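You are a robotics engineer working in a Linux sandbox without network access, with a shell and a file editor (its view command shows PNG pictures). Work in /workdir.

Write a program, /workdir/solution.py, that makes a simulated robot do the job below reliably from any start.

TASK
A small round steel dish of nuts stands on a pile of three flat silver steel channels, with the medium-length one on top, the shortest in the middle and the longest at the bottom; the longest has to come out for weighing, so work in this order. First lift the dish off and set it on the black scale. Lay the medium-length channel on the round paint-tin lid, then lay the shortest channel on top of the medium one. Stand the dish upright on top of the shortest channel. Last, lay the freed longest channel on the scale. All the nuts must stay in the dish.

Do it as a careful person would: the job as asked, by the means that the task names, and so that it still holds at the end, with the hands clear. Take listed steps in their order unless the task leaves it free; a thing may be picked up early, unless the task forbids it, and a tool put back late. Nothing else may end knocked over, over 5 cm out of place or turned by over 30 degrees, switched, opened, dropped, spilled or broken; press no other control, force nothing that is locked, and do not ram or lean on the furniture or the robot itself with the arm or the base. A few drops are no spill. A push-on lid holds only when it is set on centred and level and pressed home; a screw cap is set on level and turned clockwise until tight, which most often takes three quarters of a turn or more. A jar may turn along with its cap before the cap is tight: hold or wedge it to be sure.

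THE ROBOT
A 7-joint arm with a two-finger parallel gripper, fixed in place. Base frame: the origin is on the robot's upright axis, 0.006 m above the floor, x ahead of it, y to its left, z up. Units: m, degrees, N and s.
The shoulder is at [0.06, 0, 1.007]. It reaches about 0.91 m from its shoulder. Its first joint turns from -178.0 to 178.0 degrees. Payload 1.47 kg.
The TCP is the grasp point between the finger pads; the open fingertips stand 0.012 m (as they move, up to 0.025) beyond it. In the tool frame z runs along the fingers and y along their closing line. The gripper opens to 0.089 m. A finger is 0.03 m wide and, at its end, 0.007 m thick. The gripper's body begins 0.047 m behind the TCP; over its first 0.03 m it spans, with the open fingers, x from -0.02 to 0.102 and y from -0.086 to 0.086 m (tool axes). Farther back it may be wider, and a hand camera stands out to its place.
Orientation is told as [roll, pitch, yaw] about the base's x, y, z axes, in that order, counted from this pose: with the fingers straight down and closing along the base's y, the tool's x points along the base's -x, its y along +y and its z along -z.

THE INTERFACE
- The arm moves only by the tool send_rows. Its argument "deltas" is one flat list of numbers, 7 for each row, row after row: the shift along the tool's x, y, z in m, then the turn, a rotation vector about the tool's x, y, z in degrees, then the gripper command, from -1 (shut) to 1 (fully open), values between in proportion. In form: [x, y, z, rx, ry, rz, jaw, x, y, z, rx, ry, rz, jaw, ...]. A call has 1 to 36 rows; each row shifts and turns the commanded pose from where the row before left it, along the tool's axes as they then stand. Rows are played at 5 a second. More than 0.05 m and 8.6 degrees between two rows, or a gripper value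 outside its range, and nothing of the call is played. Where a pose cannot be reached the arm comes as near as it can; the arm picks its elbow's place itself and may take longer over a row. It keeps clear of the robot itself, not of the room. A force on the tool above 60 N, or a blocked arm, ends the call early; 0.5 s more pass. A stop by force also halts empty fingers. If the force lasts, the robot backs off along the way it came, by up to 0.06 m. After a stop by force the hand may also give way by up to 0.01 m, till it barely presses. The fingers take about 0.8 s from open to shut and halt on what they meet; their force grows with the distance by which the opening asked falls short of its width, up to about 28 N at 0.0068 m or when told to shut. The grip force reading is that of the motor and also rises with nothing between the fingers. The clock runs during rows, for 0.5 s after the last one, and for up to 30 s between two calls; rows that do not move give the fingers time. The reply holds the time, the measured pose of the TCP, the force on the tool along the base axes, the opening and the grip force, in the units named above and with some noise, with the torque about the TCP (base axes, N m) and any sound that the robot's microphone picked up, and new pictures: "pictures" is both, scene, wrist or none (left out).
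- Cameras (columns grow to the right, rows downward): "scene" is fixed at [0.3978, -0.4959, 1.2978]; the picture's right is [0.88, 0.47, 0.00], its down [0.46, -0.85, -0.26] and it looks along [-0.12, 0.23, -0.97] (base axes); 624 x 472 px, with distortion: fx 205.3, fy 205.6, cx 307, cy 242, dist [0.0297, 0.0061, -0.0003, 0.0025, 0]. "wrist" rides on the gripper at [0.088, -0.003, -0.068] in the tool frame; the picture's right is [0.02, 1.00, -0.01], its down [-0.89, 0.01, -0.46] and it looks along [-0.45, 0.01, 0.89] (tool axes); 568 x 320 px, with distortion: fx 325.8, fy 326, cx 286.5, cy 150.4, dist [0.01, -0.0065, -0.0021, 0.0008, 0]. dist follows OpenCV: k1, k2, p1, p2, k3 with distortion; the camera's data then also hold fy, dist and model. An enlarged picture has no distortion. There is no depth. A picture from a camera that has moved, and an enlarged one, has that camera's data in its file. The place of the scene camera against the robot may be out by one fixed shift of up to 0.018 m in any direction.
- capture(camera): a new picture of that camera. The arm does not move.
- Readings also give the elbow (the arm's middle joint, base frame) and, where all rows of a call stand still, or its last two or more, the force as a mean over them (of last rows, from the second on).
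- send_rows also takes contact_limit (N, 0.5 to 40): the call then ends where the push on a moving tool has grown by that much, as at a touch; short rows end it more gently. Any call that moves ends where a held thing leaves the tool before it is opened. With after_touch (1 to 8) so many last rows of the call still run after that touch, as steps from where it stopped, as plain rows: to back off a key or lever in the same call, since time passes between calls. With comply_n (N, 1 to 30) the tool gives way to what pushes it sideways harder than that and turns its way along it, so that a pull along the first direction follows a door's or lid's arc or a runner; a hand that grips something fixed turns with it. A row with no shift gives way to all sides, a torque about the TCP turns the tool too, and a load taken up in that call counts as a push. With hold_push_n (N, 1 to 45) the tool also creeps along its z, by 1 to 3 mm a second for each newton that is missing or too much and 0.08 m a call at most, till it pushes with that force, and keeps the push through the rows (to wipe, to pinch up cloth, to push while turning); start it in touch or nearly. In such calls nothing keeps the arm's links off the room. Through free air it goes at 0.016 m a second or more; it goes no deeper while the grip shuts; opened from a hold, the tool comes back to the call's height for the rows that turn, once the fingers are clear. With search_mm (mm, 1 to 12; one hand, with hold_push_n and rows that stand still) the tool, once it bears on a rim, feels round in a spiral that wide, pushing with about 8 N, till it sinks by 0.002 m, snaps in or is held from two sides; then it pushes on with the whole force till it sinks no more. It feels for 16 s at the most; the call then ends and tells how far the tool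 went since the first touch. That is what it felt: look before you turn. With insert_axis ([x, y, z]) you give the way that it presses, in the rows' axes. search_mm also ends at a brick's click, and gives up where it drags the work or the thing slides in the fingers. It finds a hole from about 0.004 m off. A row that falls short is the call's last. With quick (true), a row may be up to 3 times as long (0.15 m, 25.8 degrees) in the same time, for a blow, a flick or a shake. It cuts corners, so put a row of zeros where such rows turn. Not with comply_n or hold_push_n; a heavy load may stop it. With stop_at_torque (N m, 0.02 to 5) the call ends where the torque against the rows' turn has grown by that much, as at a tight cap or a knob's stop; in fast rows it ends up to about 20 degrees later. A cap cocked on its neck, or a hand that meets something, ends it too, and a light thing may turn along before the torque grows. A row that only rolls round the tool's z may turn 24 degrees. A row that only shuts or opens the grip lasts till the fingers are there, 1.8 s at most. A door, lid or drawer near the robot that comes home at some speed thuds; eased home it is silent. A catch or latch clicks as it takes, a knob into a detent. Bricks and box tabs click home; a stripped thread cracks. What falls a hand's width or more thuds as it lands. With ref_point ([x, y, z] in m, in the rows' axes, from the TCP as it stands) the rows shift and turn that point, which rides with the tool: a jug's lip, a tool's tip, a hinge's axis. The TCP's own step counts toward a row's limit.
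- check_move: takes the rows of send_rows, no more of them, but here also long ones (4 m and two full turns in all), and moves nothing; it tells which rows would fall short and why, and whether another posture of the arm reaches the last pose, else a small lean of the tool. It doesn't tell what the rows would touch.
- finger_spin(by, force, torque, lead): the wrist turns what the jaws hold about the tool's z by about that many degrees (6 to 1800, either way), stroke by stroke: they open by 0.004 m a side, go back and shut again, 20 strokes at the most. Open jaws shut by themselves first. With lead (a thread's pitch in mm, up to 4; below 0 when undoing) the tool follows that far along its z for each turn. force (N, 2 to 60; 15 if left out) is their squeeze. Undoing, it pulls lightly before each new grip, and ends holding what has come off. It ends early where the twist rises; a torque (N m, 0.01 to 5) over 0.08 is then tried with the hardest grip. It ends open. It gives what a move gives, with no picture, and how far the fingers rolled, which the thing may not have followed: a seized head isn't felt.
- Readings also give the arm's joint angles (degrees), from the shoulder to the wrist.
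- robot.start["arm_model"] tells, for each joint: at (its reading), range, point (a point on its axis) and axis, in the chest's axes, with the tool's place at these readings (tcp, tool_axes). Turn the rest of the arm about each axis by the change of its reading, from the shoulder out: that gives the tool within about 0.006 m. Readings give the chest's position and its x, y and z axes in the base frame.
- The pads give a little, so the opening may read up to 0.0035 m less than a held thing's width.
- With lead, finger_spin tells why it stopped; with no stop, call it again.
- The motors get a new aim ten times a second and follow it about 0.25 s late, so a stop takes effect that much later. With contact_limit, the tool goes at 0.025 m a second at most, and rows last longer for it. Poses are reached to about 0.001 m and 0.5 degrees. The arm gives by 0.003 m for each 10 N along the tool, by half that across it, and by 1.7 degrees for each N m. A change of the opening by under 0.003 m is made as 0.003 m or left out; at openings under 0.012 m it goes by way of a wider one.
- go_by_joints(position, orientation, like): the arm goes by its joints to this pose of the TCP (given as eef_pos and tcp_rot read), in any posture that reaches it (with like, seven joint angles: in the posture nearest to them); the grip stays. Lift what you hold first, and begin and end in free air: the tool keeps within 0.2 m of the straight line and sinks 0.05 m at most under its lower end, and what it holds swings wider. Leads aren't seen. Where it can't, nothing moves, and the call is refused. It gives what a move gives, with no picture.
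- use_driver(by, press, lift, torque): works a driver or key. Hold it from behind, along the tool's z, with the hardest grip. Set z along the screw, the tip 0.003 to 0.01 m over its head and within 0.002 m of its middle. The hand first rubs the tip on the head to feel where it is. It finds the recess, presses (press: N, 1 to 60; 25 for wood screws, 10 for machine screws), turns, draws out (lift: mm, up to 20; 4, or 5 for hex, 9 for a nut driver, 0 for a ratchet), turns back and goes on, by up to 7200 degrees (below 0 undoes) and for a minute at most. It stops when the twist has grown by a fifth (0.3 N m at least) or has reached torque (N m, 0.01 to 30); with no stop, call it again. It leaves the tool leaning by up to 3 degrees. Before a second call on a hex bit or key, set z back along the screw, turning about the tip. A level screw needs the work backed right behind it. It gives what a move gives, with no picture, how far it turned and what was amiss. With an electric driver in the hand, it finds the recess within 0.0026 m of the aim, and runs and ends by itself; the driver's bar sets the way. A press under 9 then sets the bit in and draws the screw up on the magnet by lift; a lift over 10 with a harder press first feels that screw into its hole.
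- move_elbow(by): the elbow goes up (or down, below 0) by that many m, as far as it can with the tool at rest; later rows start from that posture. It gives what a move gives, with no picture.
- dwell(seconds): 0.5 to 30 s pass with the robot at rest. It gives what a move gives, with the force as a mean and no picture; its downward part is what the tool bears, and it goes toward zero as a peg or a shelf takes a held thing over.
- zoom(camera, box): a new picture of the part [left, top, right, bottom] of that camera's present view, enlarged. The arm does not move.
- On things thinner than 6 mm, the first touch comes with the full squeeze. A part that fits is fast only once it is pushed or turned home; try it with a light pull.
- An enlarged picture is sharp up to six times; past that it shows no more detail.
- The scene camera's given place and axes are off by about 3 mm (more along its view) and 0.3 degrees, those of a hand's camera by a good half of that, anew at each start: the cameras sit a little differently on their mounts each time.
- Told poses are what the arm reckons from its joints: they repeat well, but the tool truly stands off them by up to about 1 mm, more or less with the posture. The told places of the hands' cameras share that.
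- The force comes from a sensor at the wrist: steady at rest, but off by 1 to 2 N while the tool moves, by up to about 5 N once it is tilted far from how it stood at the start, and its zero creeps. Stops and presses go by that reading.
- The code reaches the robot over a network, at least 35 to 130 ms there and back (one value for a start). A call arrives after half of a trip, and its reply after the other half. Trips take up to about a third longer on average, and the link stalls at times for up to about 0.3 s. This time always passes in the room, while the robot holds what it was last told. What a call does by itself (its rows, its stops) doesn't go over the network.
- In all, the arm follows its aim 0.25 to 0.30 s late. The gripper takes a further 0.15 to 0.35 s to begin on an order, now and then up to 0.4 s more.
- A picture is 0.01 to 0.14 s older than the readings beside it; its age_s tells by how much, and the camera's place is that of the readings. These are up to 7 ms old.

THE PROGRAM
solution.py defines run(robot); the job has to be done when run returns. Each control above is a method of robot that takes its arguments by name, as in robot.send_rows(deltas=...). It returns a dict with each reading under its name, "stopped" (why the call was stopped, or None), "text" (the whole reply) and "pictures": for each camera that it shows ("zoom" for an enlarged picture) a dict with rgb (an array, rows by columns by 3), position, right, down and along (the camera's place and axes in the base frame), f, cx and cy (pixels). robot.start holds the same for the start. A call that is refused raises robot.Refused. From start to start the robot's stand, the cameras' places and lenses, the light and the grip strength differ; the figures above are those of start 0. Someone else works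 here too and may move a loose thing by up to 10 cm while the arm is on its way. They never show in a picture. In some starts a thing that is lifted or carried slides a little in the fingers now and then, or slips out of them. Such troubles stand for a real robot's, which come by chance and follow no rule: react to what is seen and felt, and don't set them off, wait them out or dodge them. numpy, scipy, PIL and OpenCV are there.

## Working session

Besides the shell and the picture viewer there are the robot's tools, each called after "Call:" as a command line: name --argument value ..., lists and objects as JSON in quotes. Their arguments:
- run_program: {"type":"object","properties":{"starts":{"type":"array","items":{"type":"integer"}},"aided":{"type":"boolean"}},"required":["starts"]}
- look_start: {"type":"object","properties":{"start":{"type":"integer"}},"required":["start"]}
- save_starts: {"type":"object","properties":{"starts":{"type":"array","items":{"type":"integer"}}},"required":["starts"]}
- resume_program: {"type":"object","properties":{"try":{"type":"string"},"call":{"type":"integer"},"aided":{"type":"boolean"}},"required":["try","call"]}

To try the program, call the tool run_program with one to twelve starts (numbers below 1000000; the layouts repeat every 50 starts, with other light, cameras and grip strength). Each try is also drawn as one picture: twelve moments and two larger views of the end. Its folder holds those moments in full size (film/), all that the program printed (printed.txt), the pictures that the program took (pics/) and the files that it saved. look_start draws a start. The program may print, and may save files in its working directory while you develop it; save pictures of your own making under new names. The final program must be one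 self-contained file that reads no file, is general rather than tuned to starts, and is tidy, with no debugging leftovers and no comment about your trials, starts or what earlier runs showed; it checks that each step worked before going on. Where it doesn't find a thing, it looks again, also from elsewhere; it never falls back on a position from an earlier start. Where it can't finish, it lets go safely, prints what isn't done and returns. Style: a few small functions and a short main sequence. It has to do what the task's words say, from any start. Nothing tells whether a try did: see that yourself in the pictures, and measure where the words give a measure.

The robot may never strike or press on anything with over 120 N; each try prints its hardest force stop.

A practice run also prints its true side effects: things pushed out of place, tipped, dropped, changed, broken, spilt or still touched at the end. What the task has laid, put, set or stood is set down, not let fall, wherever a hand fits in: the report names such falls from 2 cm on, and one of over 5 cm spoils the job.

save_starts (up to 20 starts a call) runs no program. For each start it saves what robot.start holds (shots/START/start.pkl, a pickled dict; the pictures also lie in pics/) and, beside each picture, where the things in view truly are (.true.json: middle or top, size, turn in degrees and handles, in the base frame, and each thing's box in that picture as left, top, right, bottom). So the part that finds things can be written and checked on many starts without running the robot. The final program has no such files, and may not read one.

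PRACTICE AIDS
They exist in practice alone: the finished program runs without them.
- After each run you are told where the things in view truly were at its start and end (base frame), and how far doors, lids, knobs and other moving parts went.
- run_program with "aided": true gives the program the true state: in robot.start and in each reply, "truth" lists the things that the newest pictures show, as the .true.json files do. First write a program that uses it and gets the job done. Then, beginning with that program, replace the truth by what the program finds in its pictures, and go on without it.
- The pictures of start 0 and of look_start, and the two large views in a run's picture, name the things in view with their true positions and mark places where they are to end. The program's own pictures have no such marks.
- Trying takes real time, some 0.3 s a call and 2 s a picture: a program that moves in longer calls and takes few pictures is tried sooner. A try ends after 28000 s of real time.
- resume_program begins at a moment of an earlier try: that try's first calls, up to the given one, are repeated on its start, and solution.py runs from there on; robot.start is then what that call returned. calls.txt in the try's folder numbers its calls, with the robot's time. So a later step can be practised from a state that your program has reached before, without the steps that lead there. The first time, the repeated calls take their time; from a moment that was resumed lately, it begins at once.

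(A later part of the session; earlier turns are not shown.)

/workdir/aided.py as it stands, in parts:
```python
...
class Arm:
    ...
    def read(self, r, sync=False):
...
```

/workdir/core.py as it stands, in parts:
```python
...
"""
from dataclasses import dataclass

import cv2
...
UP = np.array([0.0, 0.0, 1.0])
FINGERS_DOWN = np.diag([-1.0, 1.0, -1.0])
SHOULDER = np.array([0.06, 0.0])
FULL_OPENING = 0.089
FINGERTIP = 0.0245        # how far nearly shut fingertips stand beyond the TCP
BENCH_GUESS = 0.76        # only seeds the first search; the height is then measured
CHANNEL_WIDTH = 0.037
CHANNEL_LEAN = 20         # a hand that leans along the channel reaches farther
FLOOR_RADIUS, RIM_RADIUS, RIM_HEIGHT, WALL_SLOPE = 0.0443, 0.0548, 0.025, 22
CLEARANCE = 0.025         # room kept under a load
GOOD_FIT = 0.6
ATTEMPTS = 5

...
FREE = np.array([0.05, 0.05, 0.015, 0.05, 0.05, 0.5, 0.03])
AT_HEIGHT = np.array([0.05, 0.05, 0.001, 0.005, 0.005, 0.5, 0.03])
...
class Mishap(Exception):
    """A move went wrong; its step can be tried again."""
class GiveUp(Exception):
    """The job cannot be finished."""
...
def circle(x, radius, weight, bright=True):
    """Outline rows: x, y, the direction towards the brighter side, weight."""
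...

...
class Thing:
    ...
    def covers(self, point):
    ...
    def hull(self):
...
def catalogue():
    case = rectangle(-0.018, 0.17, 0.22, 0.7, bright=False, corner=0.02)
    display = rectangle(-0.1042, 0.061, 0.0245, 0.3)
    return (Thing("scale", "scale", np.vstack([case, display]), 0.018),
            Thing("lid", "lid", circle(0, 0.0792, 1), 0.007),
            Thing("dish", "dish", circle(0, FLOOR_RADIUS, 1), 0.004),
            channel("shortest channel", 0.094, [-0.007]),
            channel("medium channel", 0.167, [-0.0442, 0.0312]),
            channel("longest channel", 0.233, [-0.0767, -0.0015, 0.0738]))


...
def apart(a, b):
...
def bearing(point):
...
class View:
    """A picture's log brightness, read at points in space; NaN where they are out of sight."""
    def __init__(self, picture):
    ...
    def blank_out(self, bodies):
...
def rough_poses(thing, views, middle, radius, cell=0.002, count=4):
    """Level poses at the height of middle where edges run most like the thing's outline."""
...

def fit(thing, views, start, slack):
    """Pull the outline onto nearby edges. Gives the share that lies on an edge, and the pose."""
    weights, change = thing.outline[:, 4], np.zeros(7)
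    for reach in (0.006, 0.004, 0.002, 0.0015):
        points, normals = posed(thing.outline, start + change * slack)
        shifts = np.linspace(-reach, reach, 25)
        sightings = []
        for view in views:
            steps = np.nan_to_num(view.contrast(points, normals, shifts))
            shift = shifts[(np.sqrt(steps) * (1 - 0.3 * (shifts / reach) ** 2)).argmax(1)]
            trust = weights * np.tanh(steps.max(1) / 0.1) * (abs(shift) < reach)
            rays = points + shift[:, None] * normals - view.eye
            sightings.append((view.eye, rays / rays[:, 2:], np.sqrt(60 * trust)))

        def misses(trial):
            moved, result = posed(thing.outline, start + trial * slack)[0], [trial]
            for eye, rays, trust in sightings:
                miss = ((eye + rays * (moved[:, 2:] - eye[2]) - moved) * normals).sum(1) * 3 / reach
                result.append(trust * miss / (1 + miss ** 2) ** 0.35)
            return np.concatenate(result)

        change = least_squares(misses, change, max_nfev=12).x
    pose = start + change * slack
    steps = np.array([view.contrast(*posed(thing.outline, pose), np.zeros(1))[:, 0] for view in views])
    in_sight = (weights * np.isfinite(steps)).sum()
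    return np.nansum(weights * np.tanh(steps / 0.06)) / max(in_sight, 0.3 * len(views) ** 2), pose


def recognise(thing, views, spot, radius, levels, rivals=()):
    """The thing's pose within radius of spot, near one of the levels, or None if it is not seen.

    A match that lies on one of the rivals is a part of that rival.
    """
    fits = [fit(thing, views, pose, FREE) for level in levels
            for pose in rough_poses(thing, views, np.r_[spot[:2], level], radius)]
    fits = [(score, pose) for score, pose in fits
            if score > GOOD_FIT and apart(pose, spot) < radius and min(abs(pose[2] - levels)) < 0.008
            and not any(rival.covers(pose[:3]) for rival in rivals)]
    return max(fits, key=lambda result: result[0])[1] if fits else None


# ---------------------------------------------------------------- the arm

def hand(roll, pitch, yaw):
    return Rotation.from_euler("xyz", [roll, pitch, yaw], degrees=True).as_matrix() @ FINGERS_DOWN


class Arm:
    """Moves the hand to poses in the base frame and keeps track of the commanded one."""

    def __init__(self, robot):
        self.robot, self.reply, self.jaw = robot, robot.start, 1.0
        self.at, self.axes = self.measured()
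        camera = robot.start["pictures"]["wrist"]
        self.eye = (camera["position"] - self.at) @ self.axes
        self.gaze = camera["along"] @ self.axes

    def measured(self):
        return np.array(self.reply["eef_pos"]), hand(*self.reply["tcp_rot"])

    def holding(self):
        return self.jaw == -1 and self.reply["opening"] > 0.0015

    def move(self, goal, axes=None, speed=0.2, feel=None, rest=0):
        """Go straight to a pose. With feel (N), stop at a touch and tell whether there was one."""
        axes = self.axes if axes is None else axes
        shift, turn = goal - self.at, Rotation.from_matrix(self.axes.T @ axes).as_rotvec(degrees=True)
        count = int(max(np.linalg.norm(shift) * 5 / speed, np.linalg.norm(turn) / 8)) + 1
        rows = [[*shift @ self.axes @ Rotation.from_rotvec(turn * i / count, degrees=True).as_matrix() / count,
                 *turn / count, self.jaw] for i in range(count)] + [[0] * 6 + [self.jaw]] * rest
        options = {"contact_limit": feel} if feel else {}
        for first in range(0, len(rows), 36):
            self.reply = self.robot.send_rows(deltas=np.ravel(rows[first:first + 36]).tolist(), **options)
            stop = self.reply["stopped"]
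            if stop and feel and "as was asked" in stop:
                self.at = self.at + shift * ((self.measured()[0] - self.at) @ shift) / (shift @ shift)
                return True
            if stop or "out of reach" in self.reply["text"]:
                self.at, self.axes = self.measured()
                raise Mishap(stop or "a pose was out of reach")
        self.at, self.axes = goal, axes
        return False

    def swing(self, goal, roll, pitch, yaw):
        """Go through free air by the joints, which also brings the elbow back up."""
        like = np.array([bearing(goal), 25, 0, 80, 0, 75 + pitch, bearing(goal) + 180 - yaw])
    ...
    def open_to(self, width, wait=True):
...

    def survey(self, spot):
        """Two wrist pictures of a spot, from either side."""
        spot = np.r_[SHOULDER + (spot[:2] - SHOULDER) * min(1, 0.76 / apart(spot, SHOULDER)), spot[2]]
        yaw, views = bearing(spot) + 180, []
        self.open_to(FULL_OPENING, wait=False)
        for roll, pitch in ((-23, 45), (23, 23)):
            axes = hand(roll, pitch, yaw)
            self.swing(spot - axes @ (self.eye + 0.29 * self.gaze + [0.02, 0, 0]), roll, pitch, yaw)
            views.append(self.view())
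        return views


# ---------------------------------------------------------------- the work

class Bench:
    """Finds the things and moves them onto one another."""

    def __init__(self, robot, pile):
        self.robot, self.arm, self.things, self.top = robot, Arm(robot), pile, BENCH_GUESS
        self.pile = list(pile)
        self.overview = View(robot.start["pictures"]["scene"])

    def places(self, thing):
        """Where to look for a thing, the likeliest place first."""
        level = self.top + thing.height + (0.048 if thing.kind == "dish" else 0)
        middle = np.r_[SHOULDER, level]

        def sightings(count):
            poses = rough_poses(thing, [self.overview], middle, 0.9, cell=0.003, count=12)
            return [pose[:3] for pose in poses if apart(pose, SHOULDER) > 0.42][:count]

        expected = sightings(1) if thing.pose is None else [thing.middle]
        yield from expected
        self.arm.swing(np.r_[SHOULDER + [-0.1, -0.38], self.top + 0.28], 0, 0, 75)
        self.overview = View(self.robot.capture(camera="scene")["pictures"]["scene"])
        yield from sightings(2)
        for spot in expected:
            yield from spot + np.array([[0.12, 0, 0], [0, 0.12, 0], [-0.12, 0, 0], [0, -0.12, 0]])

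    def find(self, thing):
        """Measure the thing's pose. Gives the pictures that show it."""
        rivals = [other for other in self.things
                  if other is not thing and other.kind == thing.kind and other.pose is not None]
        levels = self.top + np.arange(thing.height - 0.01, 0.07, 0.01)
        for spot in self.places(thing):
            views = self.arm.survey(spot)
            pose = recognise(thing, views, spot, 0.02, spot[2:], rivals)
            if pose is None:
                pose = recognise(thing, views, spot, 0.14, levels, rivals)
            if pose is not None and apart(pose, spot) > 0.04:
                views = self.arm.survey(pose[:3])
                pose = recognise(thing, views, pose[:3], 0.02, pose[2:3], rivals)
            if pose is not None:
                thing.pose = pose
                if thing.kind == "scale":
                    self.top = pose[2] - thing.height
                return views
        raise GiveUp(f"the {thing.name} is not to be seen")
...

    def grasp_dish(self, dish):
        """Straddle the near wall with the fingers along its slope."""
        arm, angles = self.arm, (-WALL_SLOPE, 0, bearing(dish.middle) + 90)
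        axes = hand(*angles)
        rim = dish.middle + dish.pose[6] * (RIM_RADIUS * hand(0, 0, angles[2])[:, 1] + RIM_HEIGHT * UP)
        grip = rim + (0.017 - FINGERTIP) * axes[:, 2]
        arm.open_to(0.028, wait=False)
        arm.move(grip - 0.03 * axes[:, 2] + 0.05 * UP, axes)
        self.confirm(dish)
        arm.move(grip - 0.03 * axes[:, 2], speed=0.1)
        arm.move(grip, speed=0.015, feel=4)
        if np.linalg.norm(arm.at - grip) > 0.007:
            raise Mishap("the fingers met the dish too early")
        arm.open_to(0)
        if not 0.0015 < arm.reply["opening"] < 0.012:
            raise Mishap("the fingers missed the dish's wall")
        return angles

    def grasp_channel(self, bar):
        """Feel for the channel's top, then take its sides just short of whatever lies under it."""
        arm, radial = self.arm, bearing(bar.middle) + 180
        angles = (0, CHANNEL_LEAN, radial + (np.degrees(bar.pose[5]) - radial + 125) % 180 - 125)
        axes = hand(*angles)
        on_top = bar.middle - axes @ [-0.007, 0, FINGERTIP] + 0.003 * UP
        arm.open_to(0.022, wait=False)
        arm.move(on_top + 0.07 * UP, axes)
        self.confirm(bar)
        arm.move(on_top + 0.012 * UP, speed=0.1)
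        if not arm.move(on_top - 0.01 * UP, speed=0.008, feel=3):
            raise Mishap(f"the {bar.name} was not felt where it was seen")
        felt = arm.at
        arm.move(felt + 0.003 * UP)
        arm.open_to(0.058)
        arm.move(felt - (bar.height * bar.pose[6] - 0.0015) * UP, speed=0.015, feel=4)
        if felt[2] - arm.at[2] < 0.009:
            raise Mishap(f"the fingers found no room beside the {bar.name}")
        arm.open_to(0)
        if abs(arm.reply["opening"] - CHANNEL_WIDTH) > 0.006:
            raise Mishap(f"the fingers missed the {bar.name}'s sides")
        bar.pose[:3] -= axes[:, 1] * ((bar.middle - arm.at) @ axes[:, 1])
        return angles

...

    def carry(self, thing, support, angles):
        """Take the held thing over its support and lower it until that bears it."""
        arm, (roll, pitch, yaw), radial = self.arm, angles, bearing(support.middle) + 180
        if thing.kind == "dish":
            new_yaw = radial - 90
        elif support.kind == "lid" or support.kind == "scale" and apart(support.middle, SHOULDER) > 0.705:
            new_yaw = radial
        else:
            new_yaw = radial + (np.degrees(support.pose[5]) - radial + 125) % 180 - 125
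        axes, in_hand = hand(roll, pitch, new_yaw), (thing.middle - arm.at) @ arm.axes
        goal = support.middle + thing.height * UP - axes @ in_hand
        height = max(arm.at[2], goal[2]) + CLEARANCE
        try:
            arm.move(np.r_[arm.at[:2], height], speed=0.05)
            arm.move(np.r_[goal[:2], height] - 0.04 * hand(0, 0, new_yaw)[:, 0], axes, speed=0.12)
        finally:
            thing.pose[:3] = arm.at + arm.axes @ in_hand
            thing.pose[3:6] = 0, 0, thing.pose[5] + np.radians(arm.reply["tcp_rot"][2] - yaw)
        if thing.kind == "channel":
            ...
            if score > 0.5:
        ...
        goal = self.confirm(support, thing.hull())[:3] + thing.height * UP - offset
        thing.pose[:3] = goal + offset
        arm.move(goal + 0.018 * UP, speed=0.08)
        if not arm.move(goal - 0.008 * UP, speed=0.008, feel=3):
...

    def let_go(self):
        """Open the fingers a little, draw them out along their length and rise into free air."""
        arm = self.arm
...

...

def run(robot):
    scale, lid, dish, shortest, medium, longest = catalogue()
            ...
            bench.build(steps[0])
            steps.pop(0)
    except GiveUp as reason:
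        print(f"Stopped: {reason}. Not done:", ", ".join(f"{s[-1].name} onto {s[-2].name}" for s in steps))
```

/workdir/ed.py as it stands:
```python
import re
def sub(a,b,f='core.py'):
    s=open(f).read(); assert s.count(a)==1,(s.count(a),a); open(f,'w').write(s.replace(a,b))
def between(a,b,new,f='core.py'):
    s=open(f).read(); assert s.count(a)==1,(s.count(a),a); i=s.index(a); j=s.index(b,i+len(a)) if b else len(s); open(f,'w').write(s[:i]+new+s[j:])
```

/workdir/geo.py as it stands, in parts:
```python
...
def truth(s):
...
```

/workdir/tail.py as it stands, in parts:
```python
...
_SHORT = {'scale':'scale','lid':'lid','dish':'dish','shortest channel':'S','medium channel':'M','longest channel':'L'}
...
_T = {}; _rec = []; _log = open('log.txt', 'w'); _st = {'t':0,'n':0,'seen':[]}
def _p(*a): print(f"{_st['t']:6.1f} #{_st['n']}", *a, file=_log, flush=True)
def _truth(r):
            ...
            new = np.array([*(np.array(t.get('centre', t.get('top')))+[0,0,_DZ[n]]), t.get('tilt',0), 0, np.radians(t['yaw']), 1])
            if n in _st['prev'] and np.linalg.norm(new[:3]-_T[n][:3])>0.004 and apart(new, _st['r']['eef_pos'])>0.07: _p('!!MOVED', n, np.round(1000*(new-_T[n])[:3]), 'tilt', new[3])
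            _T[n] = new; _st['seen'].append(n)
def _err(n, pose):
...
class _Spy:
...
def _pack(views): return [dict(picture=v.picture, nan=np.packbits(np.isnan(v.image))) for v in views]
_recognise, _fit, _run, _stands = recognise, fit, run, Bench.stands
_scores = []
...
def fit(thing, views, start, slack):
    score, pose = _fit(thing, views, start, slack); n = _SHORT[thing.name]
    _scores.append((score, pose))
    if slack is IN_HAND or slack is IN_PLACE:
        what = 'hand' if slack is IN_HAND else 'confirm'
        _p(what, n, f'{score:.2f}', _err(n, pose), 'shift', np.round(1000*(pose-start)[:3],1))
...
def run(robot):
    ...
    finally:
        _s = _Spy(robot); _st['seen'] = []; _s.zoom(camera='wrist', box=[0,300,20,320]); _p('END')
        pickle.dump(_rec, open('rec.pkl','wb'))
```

View /workdir/m.png

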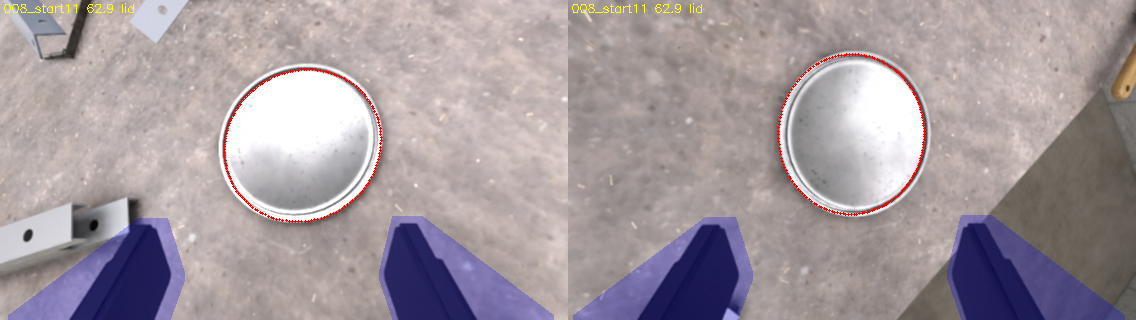

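```bash
cd /workdir && cp core.py core_v1.py && cat > e1.py <<'E'
from ed import *
sub('from dataclasses import dataclass\n','from contextlib import suppress\nfrom dataclasses import dataclass\n')
sub('SHOULDER = np.array([0.06, 0.0])\n','SHOULDER = np.array([0.06, 0.0, 1.007])\nEASY_REACH = 0.632        # from shoulder to wrist, a little short of a stretched arm\n')
sub('GOOD_FIT = 0.6\n','STAND_OFF = 0.04          # a load halts this far short of its place, so that the camera sees past it\nGOOD_FIT = 0.6\n')
sub('''    return (Thing("scale", "scale", np.vstack([case, display]), 0.018),
            Thing("lid", "lid", circle(0, 0.0792, 1), 0.007),
''','''    groove = [circle(0, 0.0765, 0.3, bright=False), circle(0, 0.0735, 0.3)]
    return (Thing("scale", "scale", np.vstack([case, display]), 0.018),
            Thing("lid", "lid", np.vstack([circle(0, 0.0792, 0.4), *groove]), 0.007),
''')
sub('''def fit(thing, views, start, slack):
    """Pull the outline onto nearby edges. Gives the share that lies on an edge, and the pose."""
''','''def fit(thing, views, start, slack, least_in_sight=0.3):
    """Pull the outline onto nearby edges. Gives the share of it that lies on an edge, and the pose."""
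''')
sub('0.3 * len(views) ** 2), pose','least_in_sight * len(views)), pose')
between('def recognise(','# ---------------------------------------------------------------- the arm','''def matches(thing, views, spot, radius, least_in_sight=0.6):
    """The good fits within radius of the spot and at about its height."""
    fits = [fit(thing, views, pose, FREE, least_in_sight) for pose in rough_poses(thing, views, spot, radius)]
    return [(score, pose) for score, pose in fits
            if score > GOOD_FIT and apart(pose, spot) < radius and abs(pose[2] - spot[2]) < 0.008]


''')
sub('''@ FINGERS_DOWN


class Arm''','''@ FINGERS_DOWN


def lengthwise(thing, side):
    """The turn from the thing's bearing to its length, within 90 degrees of side."""
    return (np.degrees(thing.pose[5]) - bearing(thing.middle) - side + 90) % 180 - 90 + side


def leaning_hand(spot, turns):
    """Angles to hold a channel at the spot with: the first of the turns that is in easy reach."""
    def stretch(angles):
        axes = hand(*angles)
        x, y, z = ((spot + 0.05 * UP - SHOULDER) @ axes - [[0, 0, 0], [STAND_OFF, 0, 0]]).T
        return max(*np.hypot(np.hypot(x, y) - 0.076, z - 0.247), EASY_REACH)

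    return min([(0, CHANNEL_LEAN, bearing(spot) + 180 + turn) for turn in turns], key=stretch)


class Arm''')
sub('''        self.at, self.axes = goal, axes
        return False
''','''        self.at, self.axes = goal, axes
        if self.jaw == -1 and not self.holding():
            raise Mishap("there is nothing between the fingers")
        return False
''')
between('    def survey(self, spot):','# ---------------------------------------------------------------- the work','''    def look_at(self, spot, roll, pitch, distance):
        yaw = bearing(spot) + 180
        spot = spot - max(apart(spot, SHOULDER) - 0.76, 0) * hand(0, 0, yaw)[:, 0]
        self.open_to(FULL_OPENING, wait=False)
        self.swing(spot - hand(roll, pitch, yaw) @ (self.eye + distance * self.gaze + [0.02, 0, 0]), roll, pitch, yaw)
        return self.view()

    def survey(self, spot):
        """Two wrist pictures of a spot, from either side."""
        return [self.look_at(spot, -23, 45, 0.29), self.look_at(spot, 23, 23, 0.29)]


''')
between('    def __init__(self, robot, pile):','    def grasp_dish(','''    def __init__(self, robot, pile):
        self.robot, self.arm, self.top = robot, Arm(robot), BENCH_GUESS
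        self.things, self.pile, self.just_checked = pile, list(pile), None

    def overviews(self, thing, around):
        if thing.pose is None:
            yield View(self.robot.start["pictures"]["scene"])
        for turn in (0, -30, 30, -60, 60):
            spot = SHOULDER - 0.68 * hand(0, 0, bearing(around) + turn)[:, 0]
            yield self.arm.look_at(np.r_[spot[:2], self.top], 0, 45, 0.42)

    def places(self, thing):
        """Where to look closely for a thing: where it was last, then where wider pictures seem to show it."""
        if thing.pose is not None:
            yield thing.middle
        level = self.top + thing.height + (0.048 if thing.kind == "dish" and thing.pose is None else 0)
        around = np.r_[self.arm.at[:2], level]
        for view in self.overviews(thing, around):
            for pose in rough_poses(thing, [view], around, 0.75, cell=0.003, count=2):
                if 0.42 < apart(pose, SHOULDER) < 0.9 and fit(thing, [view], pose, AT_HEIGHT)[0] > GOOD_FIT:
                    yield pose[:3]

    def recognise(self, thing, views, spot):
        """The thing's best match near the spot that is not a part of another channel, or None."""
        found = matches(thing, views, spot, 0.02)
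        for level in self.top + np.arange(thing.height - 0.01, 0.07, 0.01):
            found += matches(thing, views, np.r_[spot[:2], level], 0.14)
        rivals = [other for other in self.things
                  if other is not thing and other.kind == thing.kind and other.pose is not None]
        found = [match for match in found if not any(rival.covers(match[1][:3]) for rival in rivals)]
        return max(found, key=lambda match: match[0])[1] if found else None

    def find(self, thing):
        """Measure the thing's pose. Gives the pictures that show it."""
        for spot in self.places(thing):
            views = self.arm.survey(spot)
            pose = self.recognise(thing, views, spot)
            if pose is not None and apart(pose, spot) > 0.04:
                views = self.arm.survey(pose[:3])
                pose = self.recognise(thing, views, pose[:3])
            if pose is not None:
                thing.pose = pose
                if thing.kind == "scale":
                    self.top = pose[2] - thing.height
                return views
        raise GiveUp(f"the {thing.name} is not to be seen")

    def stands(self, stack):
        """Look whether the stack's last thing lies level over its first, and as high as it should."""
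        base, *upper = stack
        views = self.find(stack[-1])
        if not upper:
            return True
        due = upper[-1].middle - UP * sum(thing.height for thing in upper)
        views = [view.blank_out([thing.hull() for thing in upper]) for view in views]
        return np.hypot(*upper[-1].pose[3:5]) < 0.12 and bool(matches(base, views, due, 0.025, least_in_sight=0.3))

''')
sub('''        arm, radial = self.arm, bearing(bar.middle) + 180
        angles = (0, CHANNEL_LEAN, radial + (np.degrees(bar.pose[5]) - radial + 125) % 180 - 125)
''','''        arm, angles = self.arm, leaning_hand(bar.middle, [lengthwise(bar, -35), lengthwise(bar, 0)])
''')
sub('''        if not 0.0015 < arm.reply["opening"] < 0.012:''','''        if arm.reply["opening"] > 0.012:''')
between('    def carry(self, thing, support, angles):','        axes, in_hand =','''    def carry(self, thing, support, angles):
        """Take the held thing over its support and lower it until that bears it."""
        arm, (roll, pitch, yaw) = self.arm, angles
        if thing.kind == "dish":
            new_yaw = bearing(support.middle) + 90
        else:
            turn = 0 if support.kind == "lid" else lengthwise(support, (yaw - bearing(thing.middle) - 180) / 2)
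            new_yaw = leaning_hand(support.middle, turn - np.sign(turn) * np.array([0, 17, 35, 90]))[2]
''')
sub('height] - 0.04 * hand','height] - STAND_OFF * hand')
sub('''        thing.pose[:3] = goal + offset
''','''        if support.kind == "lid":
            goal -= 0.006 * hand(0, 0, new_yaw)[:, 0]    # keeps the channel's far end within the rim
        thing.pose[:3] = goal + offset
''')
between('    def let_go(self):','def run(robot)','''    def put_back(self, origin, axes):
        """Return the held thing to where it was taken, or as near as the arm gets, and set it down there."""
        arm, height = self.arm, max(self.arm.at[2], origin[2]) + CLEARANCE
        with suppress(Mishap):
            arm.move(np.r_[arm.at[:2], height], speed=0.05)
        with suppress(Mishap):
            arm.move(np.r_[origin[:2], height], axes, speed=0.12)
        if arm.holding():
            arm.move(np.r_[arm.at[:2], self.top], speed=0.012, feel=3)

    def let_go(self):
        """Open the fingers a little, draw them out along their length and rise into free air."""
        arm = self.arm
        with suppress(Mishap):
            if arm.jaw == -1:
                arm.open_to(min(arm.reply["opening"] + 0.021, FULL_OPENING))
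            arm.move(arm.at - 0.025 * arm.axes[:, 2], speed=0.05)
        arm.move(np.r_[(0.95 * arm.at + 0.05 * SHOULDER)[:2], self.top + 0.17])

    def transfer(self, thing, support):
        if thing in self.pile:
            for upper, lower in zip(self.pile, self.pile[1:]):
                lower.pose = np.r_[upper.middle - upper.height * UP, 0, 0, upper.pose[5], 1]
            self.pile.remove(thing)
        try:
            angles = self.grasp_dish(thing) if thing.kind == "dish" else self.grasp_channel(thing)
            origin, pose = self.arm.at, thing.pose.copy()
            try:
                self.carry(thing, support, angles)
            except Mishap:
                if self.arm.holding():
                    thing.pose = pose
                    self.put_back(origin, hand(*angles))
                raise
        finally:
            self.let_go()

    def build(self, stack):
        """Put the stack's last thing on the others, until a look shows that it lies well."""
        *under, thing = stack
        for _ in range(ATTEMPTS):
            try:
                self.check(under)
                self.find(thing)
                self.just_checked = None
                self.transfer(thing, under[-1])
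                if self.stands(stack):
                    self.just_checked = stack
                    return
                print(f"The {thing.name} does not lie well yet.")
            except (Mishap, self.robot.Refused) as mishap:
                print(f"Moving the {thing.name}: {mishap}")
        raise GiveUp(f"the {thing.name} does not lie well after {ATTEMPTS} attempts")

    def check(self, stack):
        if stack != self.just_checked and not self.stands(stack):
            self.build(stack)


''')
E
python3 e1.py && python3 - <<'E'
import pickle,numpy as np,geo
from core import *
print({tuple(np.round(pickle.load(open(f'shots/{s}/start.pkl','rb'))['chest position'],3)) for s in list(range(20))+list(range(50,70))})
th=catalogue()[0]
for s in range(20):
    T=geo.truth(s); th.pose=np.r_[T['scale'][:3],0,0,np.radians(T['scale'][3]),1]
    turn=lengthwise(th,-45); a=leaning_hand(th.middle,turn-np.sign(turn)*np.array([0,17,35,90]))
    def st(yaw,off):
        ax=hand(0,20,yaw); p=th.middle+0.055*UP-off*hand(0,0,yaw)[:,0]; x,y,z=(p-SHOULDER)@ax; return np.hypot(np.hypot(x,y)-.076,z-.247)
    y0=bearing(th.middle)+180+turn
    print(s,f"{turn:.0f} d{a[2]-y0:.0f} {st(y0,.04):.3f}->{st(a[2],.04):.3f}",end=' | ')
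E
```

```text
{(np.float64(-0.0), np.float64(0.0), np.float64(1.007))}
0 -123 d0 0.617->0.617 | 1 -111 d17 0.668->0.633 | 2 -96 d17 0.645->0.607 | 3 -98 d0 0.590->0.590 | 4 -86 d0 0.540->0.540 | 5 -120 d17 0.663->0.629 | 6 -97 d0 0.605->0.605 | 7 -96 d0 0.565->0.565 | 8 -104 d17 0.662->0.626 | 9 -89 d0 0.614->0.614 | 10 -97 d0 0.632->0.632 | 11 -89 d0 0.618->0.618 | 12 -105 d17 0.668->0.632 | 13 -105 d17 0.656->0.619 | 14 -98 d0 0.634->0.634 | 15 -91 d0 0.555->0.555 | 16 -101 d0 0.596->0.596 | 17 -116 d17 0.660->0.626 | 18 -88 d0 0.633->0.633 | 19 -114 d17 0.653->0.618 | 
```

```bash
cd /workdir && cat > e2.py <<'E'
from ed import *
sub('EASY_REACH = 0.632','EASY_REACH = 0.625')
sub('CHANNEL_LEAN = 20         # a hand that leans along the channel reaches farther\n','')
sub('''def leaning_hand(spot, turns):
    """Angles to hold a channel at the spot with: the first of the turns that is in easy reach."""''','''def leaning_hand(spot, leans, turns):
    """Angles for a hand that leans along a channel at the spot: the first that are in easy reach."""''')
sub('''[(0, CHANNEL_LEAN, bearing(spot) + 180 + turn) for turn in turns]''','''[(0, lean, bearing(spot) + 180 + turn) for lean in leans for turn in turns]''')
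sub('def grasp_channel(self, bar):','def grasp_channel(self, bar, support):')
sub('''        arm, angles = self.arm, leaning_hand(bar.middle, [lengthwise(bar, -35), lengthwise(bar, 0)])
''','''        arm, lean = self.arm, leaning_hand(support.middle, [20, 30, 40], [0])[1]
        angles = leaning_hand(bar.middle, [lean], [lengthwise(bar, -35), lengthwise(bar, 0)])
''')
sub('leaning_hand(support.middle, turn -','leaning_hand(support.middle, [pitch], turn -')
sub('self.grasp_channel(thing)','self.grasp_channel(thing, support)')
sub('''            steps.pop(0)
''','''            steps.pop(0)
        bench.check([lid, medium, shortest, dish])
''')
f='tail.py'
sub("if n in _st['prev'] and np.linalg.norm(new[:3]-_T[n][:3])>0.004 and apart(new, _st['r']['eef_pos'])>0.07:","if n in _T and np.linalg.norm(new[:3]-_T[n][:3])>0.004 and (n != _st.get('held')):",f)
between("_recognise, _fit","def fit(",'''_recognise, _fit, _run, _stands, _carry = Bench.recognise, fit, run, Bench.stands, Bench.carry
_scores = []
def _carry2(self, thing, *a):
    _st['held'] = _SHORT[thing.name]; return _carry(self, thing, *a)
Bench.carry = _carry2
def _recognise2(self, thing, views, spot):
    n = _SHORT[thing.name]; t0 = time.process_time(); _scores.clear(); _st['held'] = None
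    pose = _recognise(self, thing, views, spot)
    ref = pose if pose is not None else _T.get(n, np.zeros(3))
    riv = [o for o in self.things if o is not thing and o.kind == thing.kind and o.pose is not None]
    good = max([s for s,p in _scores if np.linalg.norm((p-ref)[:3])<0.008], default=0); bad = max([s for s,p in _scores if np.linalg.norm((p-ref)[:3])>=0.008 and not any(o.covers(p[:3]) for o in riv)], default=0)
    _p('recognise', n, f'{good:.2f}/{bad:.2f}', _err(n, pose), f'{time.process_time()-t0:.1f}s')
    _rec.append(dict(what='recognise', n=n, views=_pack(views), spot=spot.copy(), top=self.top, rivals={_SHORT[x.name]:x.pose.copy() for x in riv}, T=dict(_T), seen=list(_st['seen']), pose=None if pose is None else pose.copy(), t=_st['t']))
    return pose
Bench.recognise = _recognise2
_matches = matches
def matches(thing, views, spot, radius, **k):
    n0 = len(_scores); found = _matches(thing, views, spot, radius, **k)
    if k:
        s, p = max(found or _scores[n0:] or [(0, None)], key=lambda m: m[0]); n = _SHORT[thing.name]
        _p('base', n, f'{s:.2f}', _err(n, p), 'due', None if p is None else np.round(1000*(p[:3]-spot),1))
        _rec.append(dict(what='base', n=n, views=_pack(views), spot=spot.copy(), T=dict(_T), seen=list(_st['seen']), pose=p, t=_st['t']))
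    return found
''',f)
sub("        _s = _Spy(robot); _st['seen'] = []; _s.zoom(camera='wrist', box=[0,300,20,320]); _p('END')\n","        _p('END')\n",f)
E
python3 e2.py && cat core.py tail.py > solution.py && python3 -c "import ast;ast.parse(open('solution.py').read())"; df -h /workdir | tail -1; du -sh runs
```

```text
/dev/vda        252G  2.8G   79G   4% /
1.4G	runs
```

Call:
run_program --starts '[13,19,58,60,51,62]' --aided true

```text
start 13: the program crashed; ended at 11 s after 4 calls; force stops 0; side effects: none; picture: runs/010_start13/film.png
truly, at the start (base frame, m): nut dish middle [0.459, -0.497, 0.828], turned -134.0 degrees; parts scale pan top [0.658, -0.334, 0.784], turned -134.0 degrees; punched channel middle [0.459, -0.497, 0.806], turned -134.0 degrees; paint tin lid middle [0.229, -0.693, 0.771], turned -79.0 degrees; punched channel middle [0.459, -0.497, 0.774], turned -134.0 degrees; parts scale tare button middle [0.545, -0.3, 0.785], slid to -0.0 (shut 0.0, open 0.002)
truly, at the end (base frame, m): nut dish middle [0.459, -0.497, 0.828], turned -134.0 degrees; parts scale pan top [0.658, -0.334, 0.784], turned -134.0 degrees; punched channel middle [0.459, -0.497, 0.806], turned -134.0 degrees; paint tin lid middle [0.229, -0.693, 0.771], turned -79.0 degrees; punched channel middle [0.459, -0.497, 0.79], turned -134.0 degrees; punched channel middle [0.459, -0.497, 0.774], turned -134.0 degrees; parts scale middle [0.645, -0.321, 0.775], turned -134.0 degrees; parts scale tare button middle [0.545, -0.3, 0.785], slid to -0.0 (shut 0.0, open 0.002); painted bracket middle [0.898, -0.377, 0.785], turned 0.0 degrees; narrow bolt strap middle [0.899, -0.388, 0.776], turned 0.0 degrees; wide bolt strap middle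 [0.899, -0.39, 0.785], turned 0.0 degrees; nut middle [0.471, -0.48, 0.821], turned 165.0 degrees; dry leaf middle [0.877, -0.441, 0.767], turned -93.0 degrees; nut middle [0.48, -0.5, 0.821], turned 142.0 degrees; nut middle [0.449, -0.478, 0.821], turned -172.0 degrees; nut middle [0.466, -0.517, 0.821], turned 119.0 degrees
truly, parts that move: parts scale tare button slides from 0 (shut) to 2 (open) mm: -0 at the start, -0 to -0 on the way, -0 at the end
Traceback (most recent call last):
  File "solution.py", line 601, in run
    try: _run(_Spy(robot))
         ~~~~^^^^^^^^^^^^^
  File "solution.py", line 521, in run
    bench.build(steps[0])
    ~~~~~~~~~~~^^^^^^^^^^
  File "solution.py", line 498, in build
    self.check(under)
    ~~~~~~~~~~^^^^^^^
  File "solution.py", line 511, in check
    if stack != self.just_checked and not self.stands(stack):
                                          ~~~~~~~~~~~^^^^^^^
  File "solution.py", line 596, in _stands2
    ok = _stands(self, stack); ns = [_SHORT[t.name] for t in stack]
  File "solution.py", line 370, in stands
    views = self.find(stack[-1])
  File "solution.py", line 356, in find
    pose = self.recognise(thing, views, spot)
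  File "solution.py", line 571, in _recognise2
    pose = _recognise(self, thing, views, spot)
  File "solution.py", line 344, in recognise
    found = matches(thing, views, spot, 0.02)
  File "solution.py", line 581, in matches
    n0 = len(_scores); found = _matches(thing, views, spot, radius, **k)
                               ~~~~~~~~^^^^^^^^^^^^^^^^^^^^^^^^^^^^^^^^^
  File "solution.py", line 215, in matches
    fits = [fit(thing, views, pose, FREE, least_in_sight) for pose in rough_poses(thing, views, spot, radius)]
            ~~~^^^^^^^^^^^^^^^^^^^^^^^^^^^^^^^^^^^^^^^^^^
TypeError: fit() takes 4 positional arguments but 5 were given

start 19: the program crashed; ended at 11 s after 4 calls; force stops 0; side effects: none; picture: runs/010_start19/film.png
truly, at the start (base frame, m): nut dish middle [0.409, -0.525, 0.814], turned -142.0 degrees; parts scale pan top [0.6, -0.386, 0.769], turned -150.0 degrees; punched channel middle [0.409, -0.525, 0.791], turned -142.0 degrees; paint tin lid middle [0.203, -0.733, 0.757], turned -87.0 degrees; punched channel middle [0.409, -0.525, 0.775], turned -142.0 degrees; punched channel middle [0.409, -0.525, 0.759], turned -142.0 degrees; nut middle [0.402, -0.506, 0.806], turned -180.0 degrees; nut middle [0.388, -0.523, 0.806], turned -157.0 degrees; nut middle [0.423, -0.51, 0.806], turned 157.0 degrees; nut middle [0.393, -0.538, 0.806], turned 88.0 degrees; parts scale tare button middle [0.5, -0.324, 0.77], slid to -0.0 (shut 0.0, open 0.002); nut middle [0.429, -0.531, 0.806], turned 134.0 degrees; nut middle [0.413, -0.546, 0.806], turned 111.0 degrees
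truly, at the end (base frame, m): nut dish middle [0.409, -0.525, 0.814], turned -142.0 degrees; parts scale pan top [0.6, -0.386, 0.769], turned -150.0 degrees; punched channel middle [0.409, -0.525, 0.791], turned -142.0 degrees; paint tin lid middle [0.203, -0.733, 0.757], turned -87.0 degrees; punched channel middle [0.409, -0.525, 0.775], turned -142.0 degrees; punched channel middle [0.409, -0.525, 0.759], turned -142.0 degrees; parts scale middle [0.591, -0.37, 0.76], turned -150.0 degrees; parts scale tare button middle [0.5, -0.324, 0.77], slid to -0.0 (shut 0.0, open 0.002); nut middle [0.423, -0.51, 0.806], turned 157.0 degrees; nut middle [0.402, -0.506, 0.806], turned -180.0 degrees; nut middle [0.429, -0.531, 0.806], turned 134.0 degrees; nut middle [0.388, -0.523, 0.806], turned -157.0 degrees; nut middle [0.413, -0.546, 0.806], turned 111.0 degrees; nut middle [0.393, -0.538, 0.806], turned 88.0 degrees; painted bracket middle [0.86, -0.464, 0.77], turned -7.0 degrees; narrow bolt strap middle [0.859, -0.475, 0.761], turned -7.0 degrees
truly, parts that move: parts scale tare button slides from 0 (shut) to 2 (open) mm: -0 at the start, -0 to -0 on the way, -0 at the end
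Traceback (most recent call last):
  File "solution.py", line 601, in run
    try: _run(_Spy(robot))
         ~~~~^^^^^^^^^^^^^
  File "solution.py", line 521, in run
    bench.build(steps[0])
    ~~~~~~~~~~~^^^^^^^^^^
  File "solution.py", line 498, in build
    self.check(under)
    ~~~~~~~~~~^^^^^^^
  File "solution.py", line 511, in check
    if stack != self.just_checked and not self.stands(stack):
                                          ~~~~~~~~~~~^^^^^^^
  File "solution.py", line 596, in _stands2
    ok = _stands(self, stack); ns = [_SHORT[t.name] for t in stack]
  File "solution.py", line 370, in stands
    views = self.find(stack[-1])
  File "solution.py", line 356, in find
    pose = self.recognise(thing, views, spot)
  File "solution.py", line 571, in _recognise2
    pose = _recognise(self, thing, views, spot)
  File "solution.py", line 344, in recognise
    found = matches(thing, views, spot, 0.02)
  File "solution.py", line 581, in matches
    n0 = len(_scores); found = _matches(thing, views, spot, radius, **k)
                               ~~~~~~~~^^^^^^^^^^^^^^^^^^^^^^^^^^^^^^^^^
  File "solution.py", line 215, in matches
    fits = [fit(thing, views, pose, FREE, least_in_sight) for pose in rough_poses(thing, views, spot, radius)]
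            ~~~^^^^^^^^^^^^^^^^^^^^^^^^^^^^^^^^^^^^^^^^^^
TypeError: fit() takes 4 positional arguments but 5 were given

start 58: the program crashed; ended at 11 s after 4 calls; force stops 0; side effects: none; picture: runs/010_start58/film.png
truly, at the start (base frame, m): nut dish middle [0.433, -0.54, 0.819], turned -142.0 degrees; parts scale pan top [0.631, -0.393, 0.774], turned -139.0 degrees; punched channel middle [0.433, -0.54, 0.796], turned -142.0 degrees; paint tin lid middle [0.228, -0.74, 0.763], turned -159.0 degrees; punched channel middle [0.433, -0.54, 0.78], turned -142.0 degrees; punched channel middle [0.433, -0.54, 0.764], turned -142.0 degrees; parts scale tare button middle [0.521, -0.352, 0.775], slid to -0.0 (shut 0.0, open 0.002); nut middle [0.425, -0.52, 0.811], turned -180.0 degrees; nut middle [0.412, -0.537, 0.811], turned -157.0 degrees; nut middle [0.447, -0.524, 0.811], turned 157.0 degrees; nut middle [0.416, -0.553, 0.811], turned 88.0 degrees; nut middle [0.453, -0.545, 0.811], turned 134.0 degrees; nut middle [0.437, -0.56, 0.811], turned 111.0 degrees; parts scale middle [0.619, -0.38, 0.765], turned -139.0 degrees
truly, at the end (base frame, m): nut dish middle [0.433, -0.54, 0.819], turned -142.0 degrees; parts scale pan top [0.631, -0.393, 0.774], turned -139.0 degrees; punched channel middle [0.433, -0.54, 0.796], turned -142.0 degrees; paint tin lid middle [0.228, -0.74, 0.763], turned -159.0 degrees; punched channel middle [0.433, -0.54, 0.78], turned -142.0 degrees; punched channel middle [0.433, -0.54, 0.764], turned -142.0 degrees; parts scale middle [0.619, -0.38, 0.765], turned -139.0 degrees; parts scale tare button middle [0.521, -0.352, 0.775], slid to -0.0 (shut 0.0, open 0.002); nut middle [0.447,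 -0.524, 0.811], turned 157.0 degrees; nut middle [0.425, -0.52, 0.811], turned -180.0 degrees; nut middle [0.453, -0.545, 0.811], turned 134.0 degrees; nut middle [0.412, -0.537, 0.811], turned -157.0 degrees; nut middle [0.437, -0.56, 0.811], turned 111.0 degrees; nut middle [0.416, -0.553, 0.811], turned 88.0 degrees; brush can middle [0.986, -0.165, 0.814], turned -89.0 degrees
truly, parts that move: parts scale tare button slides from 0 (shut) to 2 (open) mm: -0 at the start, -0 to -0 on the way, -0 at the end
Traceback (most recent call last):
  File "solution.py", line 601, in run
    try: _run(_Spy(robot))
         ~~~~^^^^^^^^^^^^^
  File "solution.py", line 521, in run
    bench.build(steps[0])
    ~~~~~~~~~~~^^^^^^^^^^
  File "solution.py", line 498, in build
    self.check(under)
    ~~~~~~~~~~^^^^^^^
  File "solution.py", line 511, in check
    if stack != self.just_checked and not self.stands(stack):
                                          ~~~~~~~~~~~^^^^^^^
  File "solution.py", line 596, in _stands2
    ok = _stands(self, stack); ns = [_SHORT[t.name] for t in stack]
  File "solution.py", line 370, in stands
    views = self.find(stack[-1])
  File "solution.py", line 356, in find
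    pose = self.recognise(thing, views, spot)
  File "solution.py", line 571, in _recognise2
    pose = _recognise(self, thing, views, spot)
  File "solution.py", line 344, in recognise
    found = matches(thing, views, spot, 0.02)
  File "solution.py", line 581, in matches
    n0 = len(_scores); found = _matches(thing, views, spot, radius, **k)
                               ~~~~~~~~^^^^^^^^^^^^^^^^^^^^^^^^^^^^^^^^^
  File "solution.py", line 215, in matches
    fits = [fit(thing, views, pose, FREE, least_in_sight) for pose in rough_poses(thing, views, spot, radius)]
            ~~~^^^^^^^^^^^^^^^^^^^^^^^^^^^^^^^^^^^^^^^^^^
TypeError: fit() takes 4 positional arguments but 5 were given

start 60: the program crashed; ended at 11 s after 4 calls; force stops 0; side effects: none; picture: runs/010_start60/film.png
truly, at the start (base frame, m): nut dish middle [0.414, -0.526, 0.814], turned -141.0 degrees; parts scale pan top [0.628, -0.374, 0.769], turned -130.0 degrees; punched channel middle [0.414, -0.526, 0.791], turned -141.0 degrees; paint tin lid middle [0.261, -0.714, 0.757], turned -143.0 degrees; punched channel middle [0.414, -0.526, 0.775], turned -141.0 degrees; punched channel middle [0.414, -0.526, 0.759], turned -141.0 degrees; parts scale tare button middle [0.513, -0.349, 0.77], slid to -0.0 (shut 0.0, open 0.002); parts scale middle [0.614, -0.363, 0.76], turned -130.0 degrees
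truly, at the end (base frame, m): nut dish middle [0.414, -0.526, 0.814], turned -141.0 degrees; parts scale pan top [0.628, -0.374, 0.769], turned -130.0 degrees; punched channel middle [0.414, -0.526, 0.791], turned -141.0 degrees; paint tin lid middle [0.261, -0.714, 0.757], turned -143.0 degrees; punched channel middle [0.414, -0.526, 0.775], turned -141.0 degrees; punched channel middle [0.414, -0.526, 0.759], turned -141.0 degrees; parts scale middle [0.614, -0.363, 0.76], turned -130.0 degrees; parts scale tare button middle [0.513, -0.349, 0.77], slid to -0.0 (shut 0.0, open 0.002); nut middle [0.428, -0.51, 0.806], turned 158.0 degrees; nut middle [0.406, -0.506, 0.806], turned -179.0 degrees; nut middle [0.434, -0.531, 0.806], turned 135.0 degrees; nut middle [0.393, -0.524, 0.806], turned -156.0 degrees; painted bracket middle [0.864, -0.459, 0.77], turned -7.0 degrees; nut middle [0.418, -0.546, 0.806], turned 112.0 degrees; narrow bolt strap middle [0.863, -0.47, 0.761], turned -7.0 degrees; nut middle [0.397, -0.539, 0.806], turned 89.0 degrees
truly, parts that move: parts scale tare button slides from 0 (shut) to 2 (open) mm: -0 at the start, -0 to -0 on the way, -0 at the end
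Traceback (most recent call last):
  File "solution.py", line 601, in run
    try: _run(_Spy(robot))
         ~~~~^^^^^^^^^^^^^
  File "solution.py", line 521, in run
    bench.build(steps[0])
    ~~~~~~~~~~~^^^^^^^^^^
  File "solution.py", line 498, in build
    self.check(under)
    ~~~~~~~~~~^^^^^^^
  File "solution.py", line 511, in check
    if stack != self.just_checked and not self.stands(stack):
                                          ~~~~~~~~~~~^^^^^^^
  File "solution.py", line 596, in _stands2
    ok = _stands(self, stack); ns = [_SHORT[t.name] for t in stack]
  File "solution.py", line 370, in stands
    views = self.find(stack[-1])
  File "solution.py", line 356, in find
    pose = self.recognise(thing, views, spot)
  File "solution.py", line 571, in _recognise2
    pose = _recognise(self, thing, views, spot)
  File "solution.py", line 344, in recognise
    found = matches(thing, views, spot, 0.02)
  File "solution.py", line 581, in matches
    n0 = len(_scores); found = _matches(thing, views, spot, radius, **k)
                               ~~~~~~~~^^^^^^^^^^^^^^^^^^^^^^^^^^^^^^^^^
  File "solution.py", line 215, in matches
    fits = [fit(thing, views, pose, FREE, least_in_sight) for pose in rough_poses(thing, views, spot, radius)]
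            ~~~^^^^^^^^^^^^^^^^^^^^^^^^^^^^^^^^^^^^^^^^^^
TypeError: fit() takes 4 positional arguments but 5 were given

start 51: the program crashed; ended at 10 s after 4 calls; force stops 0; side effects: none; picture: runs/010_start51/film.png
truly, at the start (base frame, m): 
truly, at the end (base frame, m): nut dish middle [0.42, -0.536, 0.818], turned -139.0 degrees; parts scale pan top [0.631, -0.379, 0.773], turned -145.0 degrees; punched channel middle [0.42, -0.536, 0.795], turned -139.0 degrees; paint tin lid middle [0.212, -0.635, 0.758], turned -134.0 degrees; punched channel middle [0.42, -0.536, 0.779], turned -139.0 degrees; punched channel middle [0.42, -0.536, 0.763], turned -139.0 degrees; parts scale middle [0.62, -0.364, 0.764], turned -145.0 degrees; parts scale tare button middle [0.526, -0.325, 0.774], slid to -0.0 (shut 0.0, open 0.002); painted bracket middle [0.867, -0.449, 0.774], turned -4.0 degrees; narrow bolt strap middle [0.866, -0.46, 0.765], turned -4.0 degrees; wide bolt strap middle [0.866, -0.462, 0.774], turned -4.0 degrees; nut middle [0.433, -0.52, 0.81], turned 160.0 degrees; nut middle [0.44, -0.541, 0.81], turned 137.0 degrees; dry leaf middle [0.892, -0.507, 0.757], turned -73.0 degrees; nut middle [0.411, -0.517, 0.81], turned -177.0 degrees; nut middle [0.425, -0.556, 0.81], turned 114.0 degrees
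truly, parts that move: parts scale tare button slides from 0 (shut) to 2 (open) mm: -0 at the start, -0 to -0 on the way, -0 at the end
Traceback (most recent call last):
  File "solution.py", line 601, in run
    try: _run(_Spy(robot))
         ~~~~^^^^^^^^^^^^^
  File "solution.py", line 521, in run
    bench.build(steps[0])
    ~~~~~~~~~~~^^^^^^^^^^
  File "solution.py", line 498, in build
    self.check(under)
    ~~~~~~~~~~^^^^^^^
  File "solution.py", line 511, in check
    if stack != self.just_checked and not self.stands(stack):
                                          ~~~~~~~~~~~^^^^^^^
  File "solution.py", line 596, in _stands2
    ok = _stands(self, stack); ns = [_SHORT[t.name] for t in stack]
  File "solution.py", line 370, in stands
    views = self.find(stack[-1])
  File "solution.py", line 356, in find
    pose = self.recognise(thing, views, spot)
  File "solution.py", line 571, in _recognise2
    pose = _recognise(self, thing, views, spot)
  File "solution.py", line 344, in recognise
    found = matches(thing, views, spot, 0.02)
  File "solution.py", line 581, in matches
    n0 = len(_scores); found = _matches(thing, views, spot, radius, **k)
                               ~~~~~~~~^^^^^^^^^^^^^^^^^^^^^^^^^^^^^^^^^
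  File "solution.py", line 215, in matches
    fits = [fit(thing, views, pose, FREE, least_in_sight) for pose in rough_poses(thing, views, spot, radius)]
            ~~~^^^^^^^^^^^^^^^^^^^^^^^^^^^^^^^^^^^^^^^^^^
TypeError: fit() takes 4 positional arguments but 5 were given

start 62: the program crashed; ended at 10 s after 4 calls; force stops 0; side effects: none; picture: runs/010_start62/film.png
truly, at the start (base frame, m): 
truly, at the end (base frame, m): nut dish middle [0.479, -0.475, 0.818], turned -138.0 degrees; parts scale pan top [0.676, -0.33, 0.773], turned -133.0 degrees; punched channel middle [0.479, -0.475, 0.795], turned -138.0 degrees; paint tin lid middle [0.268, -0.582, 0.759], turned -114.0 degrees; punched channel middle [0.479, -0.475, 0.779], turned -138.0 degrees; punched channel middle [0.479, -0.475, 0.763], turned -138.0 degrees; parts scale middle [0.663, -0.318, 0.764], turned -133.0 degrees; parts scale tare button middle [0.562, -0.299, 0.774], slid to -0.0 (shut 0.0, open 0.002); nut middle [0.492, -0.459, 0.811], turned 161.0 degrees; painted bracket middle [0.925, -0.385, 0.775], turned -4.0 degrees; narrow bolt strap middle [0.925, -0.396, 0.765], turned -4.0 degrees; wide bolt strap middle [0.925, -0.398, 0.775], turned -4.0 degrees; nut middle [0.5, -0.48, 0.811], turned 138.0 degrees; nut middle [0.471, -0.456, 0.811], turned -176.0 degrees; nut middle [0.485, -0.496, 0.811], turned 115.0 degrees; nut middle [0.458, -0.474, 0.811], turned -153.0 degrees
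truly, parts that move: parts scale tare button slides from 0 (shut) to 2 (open) mm: -0 at the start, -0 to -0 on the way, -0 at the end
Traceback (most recent call last):
  File "solution.py", line 601, in run
    try: _run(_Spy(robot))
         ~~~~^^^^^^^^^^^^^
  File "solution.py", line 521, in run
    bench.build(steps[0])
    ~~~~~~~~~~~^^^^^^^^^^
  File "solution.py", line 498, in build
    self.check(under)
    ~~~~~~~~~~^^^^^^^
  File "solution.py", line 511, in check
    if stack != self.just_checked and not self.stands(stack):
                                          ~~~~~~~~~~~^^^^^^^
  File "solution.py", line 596, in _stands2
    ok = _stands(self, stack); ns = [_SHORT[t.name] for t in stack]
  File "solution.py", line 370, in stands
    views = self.find(stack[-1])
  File "solution.py", line 356, in find
    pose = self.recognise(thing, views, spot)
  File "solution.py", line 571, in _recognise2
    pose = _recognise(self, thing, views, spot)
  File "solution.py", line 344, in recognise
    found = matches(thing, views, spot, 0.02)
  File "solution.py", line 581, in matches
    n0 = len(_scores); found = _matches(thing, views, spot, radius, **k)
                               ~~~~~~~~^^^^^^^^^^^^^^^^^^^^^^^^^^^^^^^^^
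  File "solution.py", line 215, in matches
    fits = [fit(thing, views, pose, FREE, least_in_sight) for pose in rough_poses(thing, views, spot, radius)]
            ~~~^^^^^^^^^^^^^^^^^^^^^^^^^^^^^^^^^^^^^^^^^^
TypeError: fit() takes 4 positional arguments but 5 were given
```

```bash
cd /workdir && python3 - <<'E'
from ed import *
f='tail.py'
sub("def fit(thing, views, start, slack):\n    score, pose = _fit(thing, views, start, slack);","def fit(thing, views, start, slack, *a):\n    score, pose = _fit(thing, views, start, slack, *a);",f)
sub("    _scores.append((score, pose))\n","    _scores.append((score, pose))\n    if slack is AT_HEIGHT: _p('sighting', n, f'{score:.2f}', _err(n, pose).replace('!!',''))\n",f)
sub("    finally:\n","    except Exception:\n        import traceback; _p('!!CRASH', traceback.format_exc()); print('CRASH', traceback.format_exc()[-200:])\n    finally:\n",f)
E
cat core.py tail.py > solution.py; rm -rf runs/010*; python3 -m pyflakes solution.py 2>&1 | head
```

```text
python3.13: No module named pyflakes
```

Call:
run_program --starts '[13]' --aided true

```text
start 13: the program ran to its end; ended at 298 s after 137 calls; force stops 0; side effects: none; picture: runs/011_start13/film.png
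truly, at the start (base frame, m): nut dish middle [0.459, -0.497, 0.828], turned -134.0 degrees; parts scale pan top [0.658, -0.334, 0.784], turned -134.0 degrees; punched channel middle [0.459, -0.497, 0.806], turned -134.0 degrees; paint tin lid middle [0.229, -0.693, 0.771], turned -79.0 degrees; punched channel middle [0.459, -0.497, 0.774], turned -134.0 degrees; parts scale tare button middle [0.545, -0.3, 0.785], slid to -0.0 (shut 0.0, open 0.002)
truly, at the end (base frame, m): 
truly, parts that move: parts scale tare button slides from 0 (shut) to 2 (open) mm: -0 at the start, -0 to -0 on the way, -0 at the end
```

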